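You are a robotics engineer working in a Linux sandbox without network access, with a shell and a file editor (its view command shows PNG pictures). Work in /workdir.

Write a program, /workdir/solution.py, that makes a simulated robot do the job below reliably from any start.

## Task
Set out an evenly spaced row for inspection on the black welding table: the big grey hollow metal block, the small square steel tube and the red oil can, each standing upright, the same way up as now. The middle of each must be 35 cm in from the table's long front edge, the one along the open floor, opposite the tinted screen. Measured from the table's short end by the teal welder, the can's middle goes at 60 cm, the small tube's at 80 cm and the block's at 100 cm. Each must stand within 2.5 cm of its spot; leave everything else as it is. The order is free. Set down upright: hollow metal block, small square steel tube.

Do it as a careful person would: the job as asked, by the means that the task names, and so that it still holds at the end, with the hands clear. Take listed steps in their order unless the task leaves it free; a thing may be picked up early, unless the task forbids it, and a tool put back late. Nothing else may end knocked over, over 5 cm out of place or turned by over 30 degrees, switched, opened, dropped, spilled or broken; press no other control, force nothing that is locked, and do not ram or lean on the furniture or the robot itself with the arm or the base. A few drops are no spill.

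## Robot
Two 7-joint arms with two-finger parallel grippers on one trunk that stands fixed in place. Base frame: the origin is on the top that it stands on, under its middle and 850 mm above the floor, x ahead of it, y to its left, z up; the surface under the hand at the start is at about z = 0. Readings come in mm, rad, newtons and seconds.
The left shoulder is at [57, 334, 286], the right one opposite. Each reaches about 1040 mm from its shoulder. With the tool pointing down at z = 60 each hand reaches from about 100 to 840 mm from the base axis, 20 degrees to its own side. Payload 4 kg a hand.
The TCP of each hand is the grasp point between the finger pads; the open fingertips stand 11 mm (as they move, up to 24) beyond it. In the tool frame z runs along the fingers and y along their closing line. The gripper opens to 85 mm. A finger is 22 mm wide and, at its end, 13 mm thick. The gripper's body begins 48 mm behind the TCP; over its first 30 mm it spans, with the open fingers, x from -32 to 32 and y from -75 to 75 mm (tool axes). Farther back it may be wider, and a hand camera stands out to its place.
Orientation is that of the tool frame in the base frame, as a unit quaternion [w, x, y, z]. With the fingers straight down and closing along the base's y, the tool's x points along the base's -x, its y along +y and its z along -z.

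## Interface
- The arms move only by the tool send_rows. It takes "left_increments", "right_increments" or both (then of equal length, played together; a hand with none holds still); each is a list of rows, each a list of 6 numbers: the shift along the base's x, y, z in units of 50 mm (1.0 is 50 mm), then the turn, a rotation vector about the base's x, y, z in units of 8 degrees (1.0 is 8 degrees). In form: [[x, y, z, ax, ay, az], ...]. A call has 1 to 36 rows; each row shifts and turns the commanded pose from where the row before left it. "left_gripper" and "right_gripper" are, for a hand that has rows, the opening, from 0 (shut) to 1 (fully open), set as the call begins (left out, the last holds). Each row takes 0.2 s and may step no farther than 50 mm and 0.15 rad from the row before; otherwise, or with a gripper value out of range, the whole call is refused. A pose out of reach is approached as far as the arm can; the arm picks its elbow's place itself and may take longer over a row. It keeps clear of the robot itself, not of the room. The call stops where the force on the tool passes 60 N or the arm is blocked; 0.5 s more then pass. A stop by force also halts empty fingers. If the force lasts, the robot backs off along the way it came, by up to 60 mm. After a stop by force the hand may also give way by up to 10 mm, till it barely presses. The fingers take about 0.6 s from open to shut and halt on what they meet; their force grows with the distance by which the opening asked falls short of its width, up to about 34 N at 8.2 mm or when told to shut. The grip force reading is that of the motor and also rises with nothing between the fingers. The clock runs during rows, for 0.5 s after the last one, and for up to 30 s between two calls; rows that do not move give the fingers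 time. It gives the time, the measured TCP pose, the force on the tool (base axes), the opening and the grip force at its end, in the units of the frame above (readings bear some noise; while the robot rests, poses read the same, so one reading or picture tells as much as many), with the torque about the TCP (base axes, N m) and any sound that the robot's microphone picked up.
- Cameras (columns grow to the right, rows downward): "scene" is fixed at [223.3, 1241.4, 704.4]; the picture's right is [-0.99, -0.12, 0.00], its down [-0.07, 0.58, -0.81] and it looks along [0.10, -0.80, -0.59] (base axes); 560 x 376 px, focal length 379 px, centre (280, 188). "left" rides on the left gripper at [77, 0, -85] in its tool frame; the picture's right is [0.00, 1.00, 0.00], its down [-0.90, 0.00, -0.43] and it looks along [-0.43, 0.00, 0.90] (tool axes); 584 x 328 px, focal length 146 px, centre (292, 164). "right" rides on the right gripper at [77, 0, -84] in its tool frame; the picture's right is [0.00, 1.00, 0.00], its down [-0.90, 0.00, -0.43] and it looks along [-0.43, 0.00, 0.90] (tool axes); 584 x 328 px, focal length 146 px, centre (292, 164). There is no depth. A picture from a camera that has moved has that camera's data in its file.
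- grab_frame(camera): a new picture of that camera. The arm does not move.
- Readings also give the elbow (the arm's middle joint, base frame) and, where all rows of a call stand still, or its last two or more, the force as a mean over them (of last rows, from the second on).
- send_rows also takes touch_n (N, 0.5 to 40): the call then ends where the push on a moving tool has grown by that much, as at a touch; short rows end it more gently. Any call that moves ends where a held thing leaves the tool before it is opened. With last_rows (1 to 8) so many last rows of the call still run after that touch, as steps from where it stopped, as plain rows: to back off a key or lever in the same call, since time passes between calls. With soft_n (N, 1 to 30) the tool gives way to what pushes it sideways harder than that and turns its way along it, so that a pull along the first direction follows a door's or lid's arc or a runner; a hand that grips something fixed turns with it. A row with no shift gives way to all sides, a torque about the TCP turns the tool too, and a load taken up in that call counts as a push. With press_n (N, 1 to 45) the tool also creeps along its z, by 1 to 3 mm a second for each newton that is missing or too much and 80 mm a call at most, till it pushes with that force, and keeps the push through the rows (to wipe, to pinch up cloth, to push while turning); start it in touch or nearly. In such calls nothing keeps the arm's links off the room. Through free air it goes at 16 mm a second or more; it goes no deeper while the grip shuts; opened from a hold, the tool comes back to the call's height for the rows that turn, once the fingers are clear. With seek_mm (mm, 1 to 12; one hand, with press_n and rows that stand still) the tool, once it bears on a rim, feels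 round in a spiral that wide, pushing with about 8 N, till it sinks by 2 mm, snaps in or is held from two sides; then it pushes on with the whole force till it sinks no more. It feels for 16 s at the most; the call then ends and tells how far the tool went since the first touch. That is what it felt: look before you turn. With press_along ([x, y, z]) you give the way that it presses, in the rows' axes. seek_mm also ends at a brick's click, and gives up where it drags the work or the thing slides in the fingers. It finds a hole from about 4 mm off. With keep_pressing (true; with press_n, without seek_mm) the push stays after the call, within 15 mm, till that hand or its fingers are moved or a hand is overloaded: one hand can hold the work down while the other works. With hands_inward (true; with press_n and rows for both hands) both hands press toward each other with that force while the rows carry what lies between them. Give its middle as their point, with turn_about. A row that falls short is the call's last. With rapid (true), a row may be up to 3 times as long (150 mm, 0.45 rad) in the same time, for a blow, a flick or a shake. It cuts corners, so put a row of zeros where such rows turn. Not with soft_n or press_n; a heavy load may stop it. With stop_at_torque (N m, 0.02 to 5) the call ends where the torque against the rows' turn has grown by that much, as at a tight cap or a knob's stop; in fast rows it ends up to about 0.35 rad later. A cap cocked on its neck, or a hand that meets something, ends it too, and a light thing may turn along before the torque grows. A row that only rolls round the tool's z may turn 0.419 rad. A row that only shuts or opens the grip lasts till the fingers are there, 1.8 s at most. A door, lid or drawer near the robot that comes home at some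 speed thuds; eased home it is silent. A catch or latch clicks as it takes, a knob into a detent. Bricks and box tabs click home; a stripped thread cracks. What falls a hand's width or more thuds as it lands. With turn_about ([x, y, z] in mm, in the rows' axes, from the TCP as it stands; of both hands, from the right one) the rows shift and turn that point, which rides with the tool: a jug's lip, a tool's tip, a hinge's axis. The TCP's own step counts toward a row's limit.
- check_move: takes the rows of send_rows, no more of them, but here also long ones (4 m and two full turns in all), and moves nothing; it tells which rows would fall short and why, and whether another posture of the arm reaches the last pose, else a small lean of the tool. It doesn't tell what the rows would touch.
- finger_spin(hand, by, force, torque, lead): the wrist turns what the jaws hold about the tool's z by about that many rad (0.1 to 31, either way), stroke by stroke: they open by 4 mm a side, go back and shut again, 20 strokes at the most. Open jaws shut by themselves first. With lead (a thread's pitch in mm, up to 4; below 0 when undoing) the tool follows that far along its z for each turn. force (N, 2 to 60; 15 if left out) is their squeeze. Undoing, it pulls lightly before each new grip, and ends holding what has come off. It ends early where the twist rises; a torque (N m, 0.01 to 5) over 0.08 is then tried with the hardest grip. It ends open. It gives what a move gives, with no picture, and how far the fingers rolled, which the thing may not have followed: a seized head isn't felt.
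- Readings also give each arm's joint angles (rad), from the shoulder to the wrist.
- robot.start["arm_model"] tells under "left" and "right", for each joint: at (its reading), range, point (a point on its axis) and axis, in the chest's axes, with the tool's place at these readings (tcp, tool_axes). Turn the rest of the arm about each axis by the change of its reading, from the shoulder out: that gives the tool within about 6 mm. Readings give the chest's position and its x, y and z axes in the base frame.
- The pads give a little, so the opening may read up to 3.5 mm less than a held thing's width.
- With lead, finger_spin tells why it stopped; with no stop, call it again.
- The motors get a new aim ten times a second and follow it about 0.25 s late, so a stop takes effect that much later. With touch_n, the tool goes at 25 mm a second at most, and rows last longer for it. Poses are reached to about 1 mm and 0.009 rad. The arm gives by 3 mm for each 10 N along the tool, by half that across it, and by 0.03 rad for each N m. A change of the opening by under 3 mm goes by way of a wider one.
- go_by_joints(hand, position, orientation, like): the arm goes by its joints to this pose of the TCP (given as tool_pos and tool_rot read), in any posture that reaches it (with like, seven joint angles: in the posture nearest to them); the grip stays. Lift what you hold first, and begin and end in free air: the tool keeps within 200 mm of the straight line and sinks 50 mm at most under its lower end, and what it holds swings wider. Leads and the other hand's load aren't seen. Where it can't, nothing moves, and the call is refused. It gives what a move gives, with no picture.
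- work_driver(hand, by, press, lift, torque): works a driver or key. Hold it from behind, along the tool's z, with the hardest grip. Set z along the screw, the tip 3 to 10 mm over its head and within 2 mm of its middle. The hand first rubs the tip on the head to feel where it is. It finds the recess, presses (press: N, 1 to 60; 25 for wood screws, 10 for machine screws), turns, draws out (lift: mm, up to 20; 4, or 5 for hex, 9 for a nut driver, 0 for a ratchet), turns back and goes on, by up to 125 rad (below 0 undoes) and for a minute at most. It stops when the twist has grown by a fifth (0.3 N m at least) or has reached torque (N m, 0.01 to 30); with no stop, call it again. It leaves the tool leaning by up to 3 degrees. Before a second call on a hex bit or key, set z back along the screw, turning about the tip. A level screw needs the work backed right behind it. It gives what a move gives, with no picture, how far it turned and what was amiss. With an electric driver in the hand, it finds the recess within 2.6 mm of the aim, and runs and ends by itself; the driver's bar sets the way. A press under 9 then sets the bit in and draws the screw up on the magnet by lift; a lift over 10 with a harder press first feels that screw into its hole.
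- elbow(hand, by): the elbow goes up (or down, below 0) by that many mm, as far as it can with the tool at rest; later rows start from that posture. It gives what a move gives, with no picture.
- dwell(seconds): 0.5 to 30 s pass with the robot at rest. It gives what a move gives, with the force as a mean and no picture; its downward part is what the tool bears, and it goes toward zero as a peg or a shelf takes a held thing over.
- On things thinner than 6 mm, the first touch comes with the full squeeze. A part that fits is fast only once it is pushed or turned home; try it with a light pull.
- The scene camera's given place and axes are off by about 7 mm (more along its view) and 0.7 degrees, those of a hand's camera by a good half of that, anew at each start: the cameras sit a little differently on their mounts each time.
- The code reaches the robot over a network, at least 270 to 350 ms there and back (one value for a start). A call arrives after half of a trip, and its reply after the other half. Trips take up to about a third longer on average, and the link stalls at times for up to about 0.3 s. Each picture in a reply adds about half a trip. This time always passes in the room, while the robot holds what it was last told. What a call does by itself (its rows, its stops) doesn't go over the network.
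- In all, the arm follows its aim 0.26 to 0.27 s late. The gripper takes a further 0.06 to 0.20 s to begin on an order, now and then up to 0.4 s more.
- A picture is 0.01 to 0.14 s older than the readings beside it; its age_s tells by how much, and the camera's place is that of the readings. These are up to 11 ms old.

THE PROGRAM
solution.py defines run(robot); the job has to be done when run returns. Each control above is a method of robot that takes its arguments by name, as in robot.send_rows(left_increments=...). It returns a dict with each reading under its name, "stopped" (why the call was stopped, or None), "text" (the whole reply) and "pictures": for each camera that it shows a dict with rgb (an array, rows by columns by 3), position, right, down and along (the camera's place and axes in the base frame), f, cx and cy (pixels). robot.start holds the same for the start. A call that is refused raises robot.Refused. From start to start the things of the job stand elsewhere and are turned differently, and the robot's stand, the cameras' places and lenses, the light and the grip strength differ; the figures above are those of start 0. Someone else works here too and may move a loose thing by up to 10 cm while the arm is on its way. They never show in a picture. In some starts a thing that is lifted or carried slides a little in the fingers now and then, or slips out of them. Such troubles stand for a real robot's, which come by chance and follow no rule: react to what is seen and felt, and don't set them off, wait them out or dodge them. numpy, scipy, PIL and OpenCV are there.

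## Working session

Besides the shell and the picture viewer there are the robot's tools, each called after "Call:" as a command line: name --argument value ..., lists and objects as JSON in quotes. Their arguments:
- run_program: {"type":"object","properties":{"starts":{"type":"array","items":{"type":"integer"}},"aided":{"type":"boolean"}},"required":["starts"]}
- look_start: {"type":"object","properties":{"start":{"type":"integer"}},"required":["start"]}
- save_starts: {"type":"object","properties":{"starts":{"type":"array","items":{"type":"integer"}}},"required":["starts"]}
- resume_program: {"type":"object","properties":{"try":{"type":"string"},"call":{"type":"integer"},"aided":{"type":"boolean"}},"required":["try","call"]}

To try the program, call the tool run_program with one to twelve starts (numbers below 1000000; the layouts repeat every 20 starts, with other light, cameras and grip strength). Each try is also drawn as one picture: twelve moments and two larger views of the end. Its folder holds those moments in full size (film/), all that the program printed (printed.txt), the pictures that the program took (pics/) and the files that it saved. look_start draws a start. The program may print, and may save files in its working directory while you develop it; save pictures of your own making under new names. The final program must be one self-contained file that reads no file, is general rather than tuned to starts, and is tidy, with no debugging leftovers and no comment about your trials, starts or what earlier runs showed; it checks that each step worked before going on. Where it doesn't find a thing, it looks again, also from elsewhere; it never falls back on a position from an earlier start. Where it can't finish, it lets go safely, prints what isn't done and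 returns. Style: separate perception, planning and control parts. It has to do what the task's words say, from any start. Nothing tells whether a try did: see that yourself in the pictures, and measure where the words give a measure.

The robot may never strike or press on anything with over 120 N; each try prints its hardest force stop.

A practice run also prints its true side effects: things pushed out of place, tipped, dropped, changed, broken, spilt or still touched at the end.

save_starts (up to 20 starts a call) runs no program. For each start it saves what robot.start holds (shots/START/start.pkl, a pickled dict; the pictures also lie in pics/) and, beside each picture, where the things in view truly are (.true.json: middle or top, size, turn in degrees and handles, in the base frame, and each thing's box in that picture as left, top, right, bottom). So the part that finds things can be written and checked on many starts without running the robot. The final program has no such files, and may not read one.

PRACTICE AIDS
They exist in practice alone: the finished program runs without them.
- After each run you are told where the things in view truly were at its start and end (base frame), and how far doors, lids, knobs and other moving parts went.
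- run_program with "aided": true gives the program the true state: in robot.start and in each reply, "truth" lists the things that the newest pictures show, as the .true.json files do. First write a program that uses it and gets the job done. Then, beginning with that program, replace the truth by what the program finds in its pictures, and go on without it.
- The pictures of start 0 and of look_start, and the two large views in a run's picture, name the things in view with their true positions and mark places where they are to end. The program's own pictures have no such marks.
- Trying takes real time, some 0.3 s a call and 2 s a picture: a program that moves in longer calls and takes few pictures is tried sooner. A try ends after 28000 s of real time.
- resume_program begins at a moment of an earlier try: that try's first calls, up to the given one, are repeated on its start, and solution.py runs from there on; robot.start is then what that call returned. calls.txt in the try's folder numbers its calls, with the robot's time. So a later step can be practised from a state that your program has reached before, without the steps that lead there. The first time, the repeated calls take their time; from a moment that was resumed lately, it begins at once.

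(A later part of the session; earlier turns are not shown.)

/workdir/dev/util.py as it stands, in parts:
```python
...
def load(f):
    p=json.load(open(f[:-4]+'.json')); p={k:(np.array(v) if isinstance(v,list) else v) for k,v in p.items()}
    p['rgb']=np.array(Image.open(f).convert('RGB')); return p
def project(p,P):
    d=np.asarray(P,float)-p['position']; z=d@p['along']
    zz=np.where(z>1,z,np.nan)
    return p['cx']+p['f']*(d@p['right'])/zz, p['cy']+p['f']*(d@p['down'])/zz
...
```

View /workdir/dev/a.png

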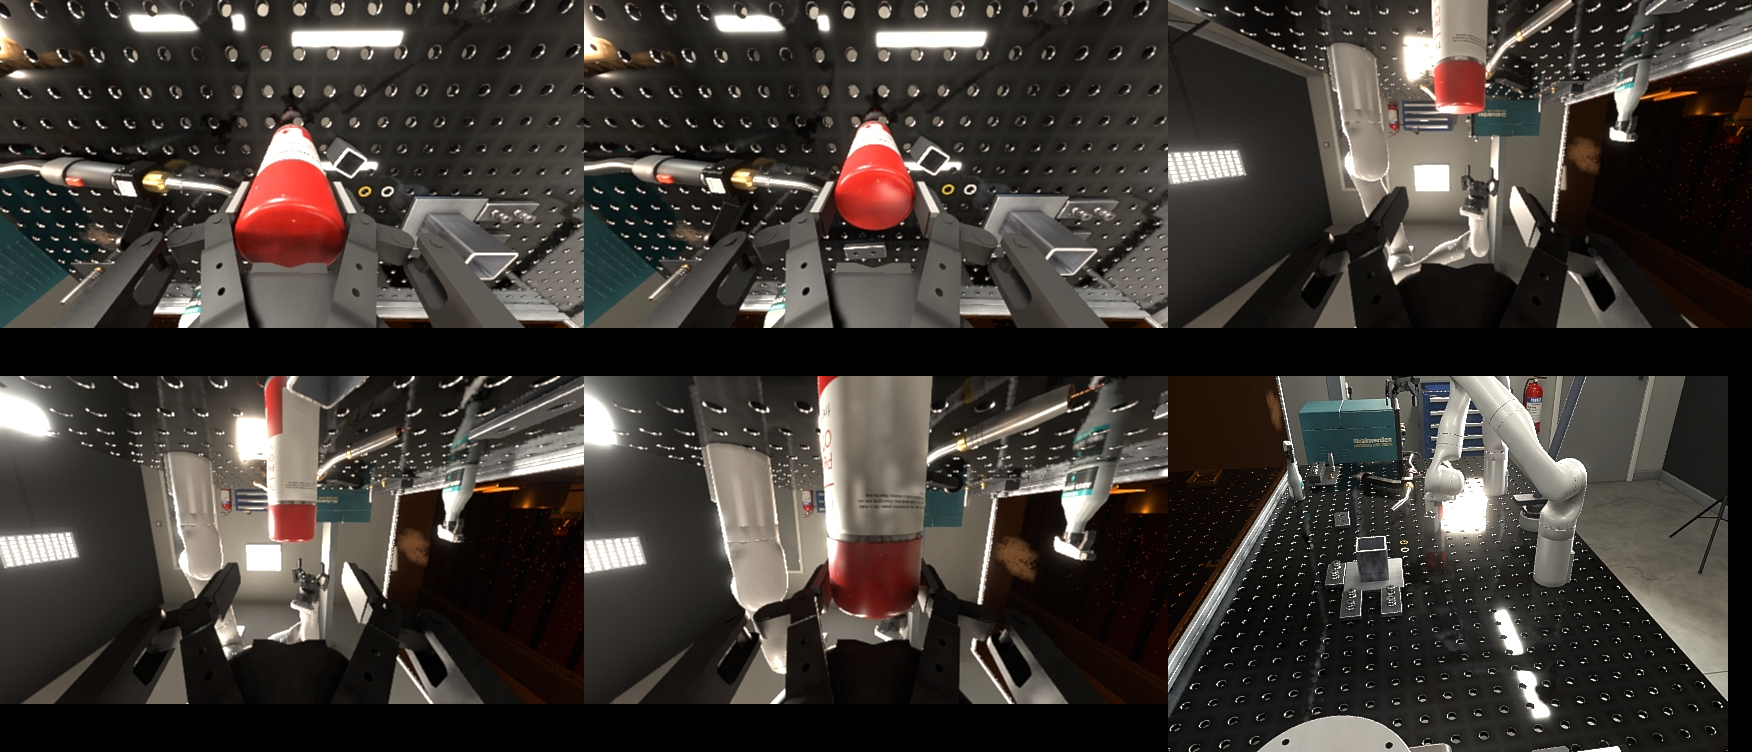

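```bash
cd /workdir
cat > dev/p_head.py <<'E'
"""Set the oil can, the small tube and the hollow block in a row on the welding table.

Units are mm, degrees, newtons and seconds, in the robot's base frame.
The parts: description of the job, perception, planning, control, and the job's steps.
"""
import itertools
from dataclasses import dataclass, replace

import cv2
import numpy as np
from scipy.ndimage import map_coordinates
from scipy.optimize import least_squares, minimize
from scipy.spatial.transform import Rotation


# ======================================================================================
# The job
# ======================================================================================

@dataclass(frozen=True)
class Kind:
    """One of the things to be set out."""
    name: str
    width: float        # side of its square, or its diameter
    height: float
    wall: float         # 0 for the closed, round can
    weight: float
    grip_depth: float   # of the TCP below its top
    from_end: float     # its spot, measured from the table's short end

    @property
    def is_round(self):
        return self.wall == 0

    @property
    def radius(self):
        """Of the circle round its footprint."""
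        return self.width / 2 if self.is_round else self.width / np.sqrt(2)


CAN = Kind("oil can", 66, 176, 0, 2.8, 31, 600)
TUBE = Kind("small square tube", 40, 60, 3, 2.0, 22, 800)
BLOCK = Kind("hollow metal block", 80, 96, 4, 9.2, 25, 1000)
KINDS = (CAN, TUBE, BLOCK)
FROM_FRONT = 350
CAN_CAP_HEIGHT = 46


@dataclass
class Thing:
    """Where a thing was seen."""
    kind: Kind
    xy: np.ndarray
    top: float
    yaw: float = 0.0
    score: float = 0.0


def heading(angle):
    """Level unit vector at this angle from the x axis."""
    return np.array([np.cos(np.radians(angle)), np.sin(np.radians(angle))])


def wrap(angle, period=360.0):
    return (angle + period / 2) % period - period / 2


def at_height(xy, z):
    xy = np.asarray(xy, float)
    return np.concatenate([xy, np.broadcast_to(z, xy.shape[:-1])[..., None]], axis=-1)

E
cat > dev/p_see.py <<'E'

# ======================================================================================
# Perception
# ======================================================================================

class View:
    """A hand camera's picture, with the places of the camera and of the fingers."""

    def __init__(self, picture, tool_pos, tool_axes, opening, mount_error=np.zeros(3)):
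        rgb = picture["rgb"].astype(np.float32)
        self.grey = np.sqrt(rgb.mean(axis=2) / 255)
        excess = rgb[..., 0] - rgb[..., 1:].max(axis=2)
        self.red = np.clip(excess / (0.3 * rgb[..., 0] + 35), 0, 1)
        self.axes = np.array([picture["right"], picture["down"], picture["along"]], float)
        self.f = picture["f"]
        self.centre = np.array([picture["cx"], picture["cy"]]) - 0.5
        self.tool_pos, self.tool_axes, self.opening = tool_pos, tool_axes, opening
        self.position = np.array(picture["position"], float) + tool_axes @ mount_error

    def project(self, points):
        local = (points - self.position) @ self.axes.T
        return self.centre + self.f * local[..., :2] / np.maximum(local[..., 2:], 1e-3)

    def on_plane(self, pixel, z):
        ray = np.append((np.asarray(pixel) - self.centre) / self.f, 1) @ self.axes
        if ray[2] > -0.1:
            return None
        return (self.position + ray * (z - self.position[2]) / ray[2])[:2]

    def pixel_size(self, point):
        """Length that one pixel covers at this point."""
        return max((point - self.position) @ self.axes[2], 1.0) / self.f

    def shows(self, points):
        """Whether points lie in the picture and are not behind the gripper."""
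        pixels = self.project(points)
        inside = np.all((pixels > 1) & (pixels < np.array(self.grey.shape[::-1]) - 2), axis=-1)
        eye = (self.position - self.tool_pos) @ self.tool_axes
        rays = (points - self.position) @ self.tool_axes
        share = (11 - eye[0]) / np.minimum(rays[..., 0], -1e-6)
        side, depth = np.abs(eye[1] + share * rays[..., 1]), eye[2] + share * rays[..., 2]
        gap, tip = self.opening / 2, 16 if self.opening > 82 else 28
        finger = (depth < tip) & (side > 0.85 * gap - 2) & (side < gap + 18 + 0.9 * (tip - depth))
        palm = (depth < -32) & (side < 100)
        return inside & ~((share < 1) & (finger | palm))

    def sample(self, image, points):
        pixels = self.project(points)
        return map_coordinates(image, [pixels[..., 1], pixels[..., 0]], order=1, mode="nearest")

    def top_view(self, image, middle, z, reach, step, yaw=0.0):
        """The image laid onto a level plane: its cells' places, values and visibility."""
        ticks = np.arange(-reach, reach + step / 2, step)
        xy = middle + ticks[:, None, None] * heading(yaw) + ticks[None, :, None] * heading(yaw + 90)
        points = at_height(xy, z)
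        pixels = np.clip(self.project(points), -10, 10000).astype(np.float32)
        return xy, cv2.remap(image, pixels, None, cv2.INTER_LINEAR), self.shows(points)


def shifted(image, cells, axis):
    return np.roll(image, int(round(cells)), axis)


def rim_contrast(rim, inside, outside):
    """How much a rim stands out. It must from the bore; glare outside it is tolerated."""
    return np.minimum(rim - inside, rim - outside + 0.5 * (rim - inside))


def rim_candidates(view, kind, middle, reach, top, count=5):
    """Places near `middle` where bright lines form a square of the right size."""
    half = (kind.width - kind.wall) / 2
    pixel = view.pixel_size(at_height(middle, top))
    step = half / np.ceil(half / np.clip(0.7 * pixel, 1.2, 2.5))
    cells, aside = half / step, (kind.wall / 2 + 2.2 * pixel + 1) / step
    run = int(0.8 * cells) | 1
    found = []
    for yaw in np.arange(0, 90, 7.5):
        xy, grey, seen = view.top_view(view.grey, middle, top, reach + kind.radius + 15, step, yaw)
        parts = []
        for axis in (0, 1):
            across, along = ((1, 3), (run, 1)) if axis == 0 else ((3, 1), (1, run))
            crest = cv2.dilate(grey, np.ones(across[::-1], np.uint8))
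            for sign in (-1, 1):
                line = rim_contrast(crest, shifted(grey, sign * aside, axis),
                                    shifted(grey, -sign * aside, axis))
                line = np.where(seen, np.clip(line, -0.05, 0.25), 0.03).astype(np.float32)
                line = shifted(cv2.blur(line, along), -sign * cells, axis)
                parts += [shifted(line, end * 0.45 * cells, 1 - axis) for end in (-1, 1)]
        score = np.sort(parts, axis=0)[:4].mean(axis=0)
        score[np.linalg.norm(xy - middle, axis=-1) > reach] = -1
        peaks = (score == cv2.dilate(score, np.ones((9, 9), np.uint8))) & (score > 0.035)
        found += [Thing(kind, place, top, yaw, value) for place, value in zip(xy[peaks], score[peaks])]
    best = []
    for thing in sorted(found, key=lambda t: -t.score):
        if len(best) < count and all(np.linalg.norm(thing.xy - t.xy) > 8 for t in best):
            best.append(thing)
    return best


def rim_points(kind, xy, top, yaw):
    """Points along the middle of a rim's four sides, and the outward directions there."""
    half = (kind.width - kind.wall) / 2
    outward = np.array([heading(yaw + 90 * k) for k in range(4)])
    sideways = np.roll(outward, 1, axis=0)
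    places = xy + half * (outward[:, None] + np.linspace(-0.75, 0.75, 14)[:, None] * sideways[:, None])
    return at_height(places, top), at_height(np.repeat(outward[:, None], 14, axis=1), 0.0)


def fit_rim(view, guess):
    """Refine a rim's place, height and turn, and score it by its weaker stretches."""
    kind = guess.kind
    pixel = view.pixel_size(at_height(guess.xy, guess.top))
    aside = kind.wall / 2 + 2 * pixel
    start = np.array([*guess.xy, guess.top, guess.yaw])
    if view.shows(rim_points(kind, guess.xy, guess.top, guess.yaw)[0]).mean(axis=1).min() < 0.3:
        return replace(guess, score=0.0)
    sight = (guess.xy - view.position[:2]) / (guess.top - view.position[2])

    def pose(change):
        rise = 2 * change[2]
        return start + [*(change[:2] + rise * sight), rise, change[3] * 60 / kind.width]

    def contrast(change, image):
        x, y, top, yaw = pose(change)
        points, outward = rim_points(kind, np.array([x, y]), top, yaw)
        bands = np.array([-aside, -kind.wall / 3, 0, kind.wall / 3, aside])[:, None, None, None]
        levels = view.sample(image, points + bands * outward)
        return levels[1:4].mean(axis=0), levels[0], levels[4], points

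    def cost(change, image, seen):
        rim, inside, outside, _ = contrast(change, image)
        return -(rim - 0.5 * (inside + outside))[seen].mean()

    change = np.zeros(4)
    for image, spread in ((cv2.GaussianBlur(view.grey, (0, 0), 1.2), 2.0), (view.grey, 0.7)):
        seen = view.shows(contrast(change, image)[3])
        if not seen.any():
            return replace(guess, score=0.0)
        simplex = change + np.vstack([np.zeros(4), spread * np.eye(4)])
        change = minimize(cost, change, (image, seen), "Nelder-Mead",
                          options=dict(initial_simplex=simplex, xatol=0.05, fatol=1e-4)).x
    rim, inside, outside, _ = contrast(change, view.grey)
    x, y, top, yaw = pose(change)
    score = np.quantile(rim_contrast(rim, inside, outside)[seen], 0.15)
    return Thing(kind, np.array([x, y]), top, wrap(yaw, 90), score)


def cap_outline(view, xy, top):
    """Points on the outline of an upright can's cap, and the outward directions there."""
    radius = CAN.width / 2
    toward = view.position[:2] - xy
    distance = np.linalg.norm(toward)
    facing = np.degrees(np.arctan2(toward[1], toward[0]))
    hidden = np.degrees(np.arccos(min(radius / max(distance, 1e-6), 1)))
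    angles = facing + np.linspace(hidden, 360 - hidden, 30)
    heights = np.full(30, top - 1.5)
    flank = top - np.linspace(6, CAN_CAP_HEIGHT - 6, 6)
    angles = np.concatenate([angles, np.repeat(angles[[0, -1]], 6)])
    heights = np.concatenate([heights, flank, flank])
    outward = heading(angles).T
    points = at_height(xy + radius * outward, heights)
    weights = np.concatenate([np.ones(30), np.full(12, np.sin(np.radians(hidden)))])
    return points, at_height(outward, 0.0), weights


def fit_cap(view, guess):
    """Refine the place and height of the can's red cap, and score its outline."""
    pixel = view.pixel_size(at_height(guess.xy, guess.top))
    sight = (guess.xy - view.position[:2]) / (guess.top - view.position[2])

    def pose(change):
        return guess.xy + change[:2] + 2 * change[2] * sight, guess.top + 2 * change[2]

    def contrast(change, image, aside):
        points, outward, weights = cap_outline(view, *pose(change))
        weights = weights * view.shows(points)
        step = view.sample(image, points - aside * outward) - view.sample(image, points + aside * outward)
        return (step * weights).sum() / max(weights.sum(), 20)

    change = np.zeros(3)
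    for blur, spread in ((6.0, 8.0), (1.5, 2.0)):
        image = cv2.GaussianBlur(view.red, (0, 0), max(blur / pixel, 0.8))
        simplex = change + np.vstack([np.zeros(3), spread * np.eye(3)])
        change = minimize(lambda c: -contrast(c, image, blur + pixel), change, method="Nelder-Mead",
                          options=dict(initial_simplex=simplex, xatol=0.1, fatol=1e-4)).x
    return Thing(CAN, *pose(change), score=contrast(change, view.red, 1.5 + 1.5 * pixel))


def cap_candidates(view, middle, reach, top):
    """Places near `middle` where a red patch is large enough to be the can's cap."""
    xy, red, seen = view.top_view(view.red, middle, top, reach + CAN.width, 2.0)
    patch = ((red > 0.4) & seen).astype(np.uint8)
    contours = cv2.findContours(patch, cv2.RETR_EXTERNAL, cv2.CHAIN_APPROX_SIMPLE)[0]
    for contour in contours:
        cv2.fillConvexPoly(patch, cv2.convexHull(contour), 1)
    room = 2.0 * cv2.distanceTransform(patch, cv2.DIST_L2, 5)
    peaks = (room == cv2.dilate(room, np.ones((25, 25), np.uint8))) & (room > 0.25 * CAN.width)
    places = xy[peaks][np.argsort(-room[peaks])]
    return [Thing(CAN, place, top) for place in places[:4] if np.linalg.norm(place - middle) < reach]


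def find_upright(view, kind, middle, reach, top=None):
    """The upright thing of this kind within `reach` of `middle`, or None."""
    top = kind.height + 3 if top is None else top
    if kind.is_round:
        fits = [fit_cap(view, guess) for guess in cap_candidates(view, middle, reach, top)]
    else:
        fits = [fit_rim(view, guess) for guess in rim_candidates(view, kind, middle, reach, top)]
    leeway = 12 + 0.05 * (view.position[2] - top)
    least = 0.45 if kind.is_round else 0.06
    fits = [fit for fit in fits if fit.score > least and abs(fit.top - top) < leeway]
    return max(fits, key=lambda fit: fit.score, default=None)

E
cat > dev/t_see.py <<'E'
import sys,time; sys.path.insert(0,'/workdir/dev')
from util import *
exec(open('/workdir/dev/p_head.py').read()+open('/workdir/dev/p_see.py').read())
NAMES={CAN:'penetrating oil can',TUBE:'small square tube',BLOCK:'hollow metal block'}
def mkview(p,opening=85):
    M=np.array([[0,1,0],[-0.9028,0,-0.43],[-0.43,0,0.9028]])
    A=np.array([p['right'],p['down'],p['along']]); T=A.T@M
    return View(p,p['position']-T@np.array([77,0,-85.]),T,opening)
if __name__=='__main__':
  for s in range(20):
    tr={}
    for c in ('scene','left','right'):
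        for t in json.load(open(f'/workdir/shots/{s}/pics/000_{c}.true.json'))['things']: tr[t['name']]=t
    for c in ('left','right'):
        v=mkview(load(f'/workdir/shots/{s}/pics/000_{c}.png')); o=f'{s:2d}{c[0]}'
        for k in KINDS:
            t=tr[NAMES[k]]; top=t['foot_top_z'][0]+k.height; xy=np.array(t['centre'][:2])
            t0=time.time(); f=find_upright(v,k,np.array([380.,50]),380)
            vis=v.shows(rim_points(k,xy,top,t['yaw'])[0]).mean()
            o+=f' | {vis:.1f} '+('-'.ljust(26) if f is None else f'{f.xy[0]-xy[0]:4.0f}{f.xy[1]-xy[1]:5.0f}{f.top-top:4.0f} {0 if k is CAN else wrap(f.yaw-t["yaw"],90):4.0f}  s{f.score:.2f}  ')
        print(o,f'{time.time()-t0:.1f}')
E
python3 dev/t_see.py
```

```text
 0l | 0.0 -                          | 1.0    1    1  -2   -0  s0.32   | 1.0    1    1   2    0  s0.18   4.8
 0r | 1.0   -2   -1  -0    0  s0.95   | 1.0   -4    2  -3    1  s0.41   | 1.0   -4   -3   3   -0  s0.25   4.3
 1l | 1.0    2   15  12    0  s0.88   | 1.0    4   -1  -9    0  s0.47   | 1.0    3    1   8   -1  s0.20   3.8
 1r | 1.0   -1   -0   9    0  s0.99   | 0.6 -                          | 1.0   -4    0   7   -0  s0.25   4.4
 2l | 0.0 -                          | 0.6 -                          | 1.0    0   -1   5    0  s0.31   4.9
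 2r | 1.0   -1   -0   3    0  s0.85   | 1.0   -2    3  -4    2  s0.36   | 1.0   -2    2   0    0  s0.18   3.8
 3l | 0.1 -                          | 1.0   -1   -1  -5    0  s0.39   | 1.0   -1    2  -2   -0  s0.15   5.0
 3r | 0.3 -                          | 1.0    1    5  -4    0  s0.39   | 1.0    2    1   3   -0  s0.18   5.0
 4l | 0.5   -2   18   6    0  s0.74   | 1.0   -2   -3  -3   -0  s0.31   | 1.0    0   -1  -0   -0  s0.15   4.9
 4r | 1.0    4   -5   6    0  s0.94   | 1.0    6   -0  -8   -1  s0.40   | 1.0    9   -1  -6    0  s0.25   3.3
 5l | 0.0 -                          | 0.0 -                          | 1.0   -2   -2   6   -0  s0.29   4.5
 5r | 0.0 -                          | 0.8   -7    4  -7   -1  s0.37   | 1.0   -6    3  -2   -0  s0.24   4.5
 6l | 1.0   -2   16  12    0  s0.71   | 1.0   -3   -2  -3   -1  s0.45   | 1.0   -2    2   6   -0  s0.25   3.7
 6r | 1.0   -2   -1  10    0  s0.89   | 1.0   -1    4   0   -1  s0.33   | 1.0    0   -4   7   -0  s0.16   4.9
 7l | 0.5    2    2  -0    0  s0.93   | 1.0    3   -2  -5    0  s0.50   | 0.8 -                          4.9
 7r | 0.4 -                          | 0.7 -                          | 0.4 -                          4.5
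 8l | 0.8 -                          | 1.0   -3   -3  -2    2  s0.35   | 1.0   -2    0   1    0  s0.15   3.7
 8r | 0.0 -                          | 0.4 -                          | 1.0   -6   -3   4    0  s0.13   5.6
 9l | 0.0 -                          | 1.0    5   -1  -4   -2  s0.15   | 0.7    6    1  -0   -0  s0.26   4.9
 9r | 1.0   -1    0  17    0  s0.92   | 1.0    9    3  -3    1  s0.40   | 0.4 -                          3.0
10l | 0.0 -                          | 1.0   -0    0  -6   -1  s0.49   | 1.0   -0    1   3   -0  s0.20   5.9
10r | 1.0    4    0  -5    0  s0.94   | 1.0    4    2  -8   -0  s0.19   | 0.7 -                          4.9
11l | 0.8  -24   44  24    0  s0.76   | 1.0    1   -2  -9    0  s0.49   | 1.0   -0   -0  -2   -0  s0.19   5.1
11r | 0.8   -7   -6   4    0  s0.91   | 1.0    2    1 -13    0  s0.26   | 1.0    4    1 -13   -0  s0.24   4.6
12l | 0.0 -                          | 1.0   -2   -7  -5    0  s0.43   | 0.7   -1   -3   1   -0  s0.27   5.8
12r | 0.3 -                          | 1.0   -5   -2  12   -0  s0.35   | 1.0   -8   -5  11    0  s0.18   3.1
13l | 0.0 -                          | 1.0   -9   -0  -7   -0  s0.38   | 1.0   -6    3   2   -0  s0.30   5.4
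13r | 1.0    6   -2 -12    0  s0.86   | 1.0    3   -4  -8    0  s0.20   | 1.0   -0   -4  -7   -0  s0.19   5.9
14l | 1.0   -1    7  14    0  s0.80   | 1.0    1   -6   2   -0  s0.39   | 1.0    2   -6   3   -0  s0.19   4.0
14r | 1.0   -1   -3  17    0  s0.91   | 1.0   -1    5   3    0  s0.37   | 1.0    1    3   6    0  s0.22   4.1
15l | 1.0    1   17  11    0  s0.71   | 1.0    1   -1  -5   -1  s0.26   | 1.0    1   -1  -0   -1  s0.14   4.4
15r | 1.0    4    1   4    0  s0.92   | 1.0    2    6  -3   -1  s0.26   | 1.0    4    6  -4   -0  s0.23   4.2
16l | 0.0 -                          | 0.0 -                          | 1.0   -1   -0   1    0  s0.27   6.2
16r | 0.0 -                          | 0.2 -                          | 1.0   -2   -4   6    0  s0.19   6.2
17l | 0.4   -2   -1 -17    0  s0.75   | 1.0   -4  -11 -14   -0  s0.36   | 1.0   -5   -3   1   -0  s0.16   4.7
17r | 1.0    4    1   0    0  s0.87   | 1.0 -                          | 1.0    0    4   2    0  s0.14   5.8
18l | 1.0    4   12  14    0  s0.79   | 1.0    3   -4  -2   -0  s0.35   | 0.9    3   -1   4   -0  s0.22   3.8
18r | 1.0    1   -0  -1    0  s0.94   | 1.0    2    2  -1   -0  s0.33   | 1.0   -1   -7  10   -0  s0.20   5.9
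19l | 1.0   -4   20   5    0  s0.68   | 1.0   -3    4 -10    1  s0.52   | 1.0   -2    5  -6    0  s0.25   3.6
19r | 0.8   -2    1   0    0  s0.89   | 1.0   -2    4   2    0  s0.27   | 1.0   -4   -4  11   -0  s0.26   6.4
```

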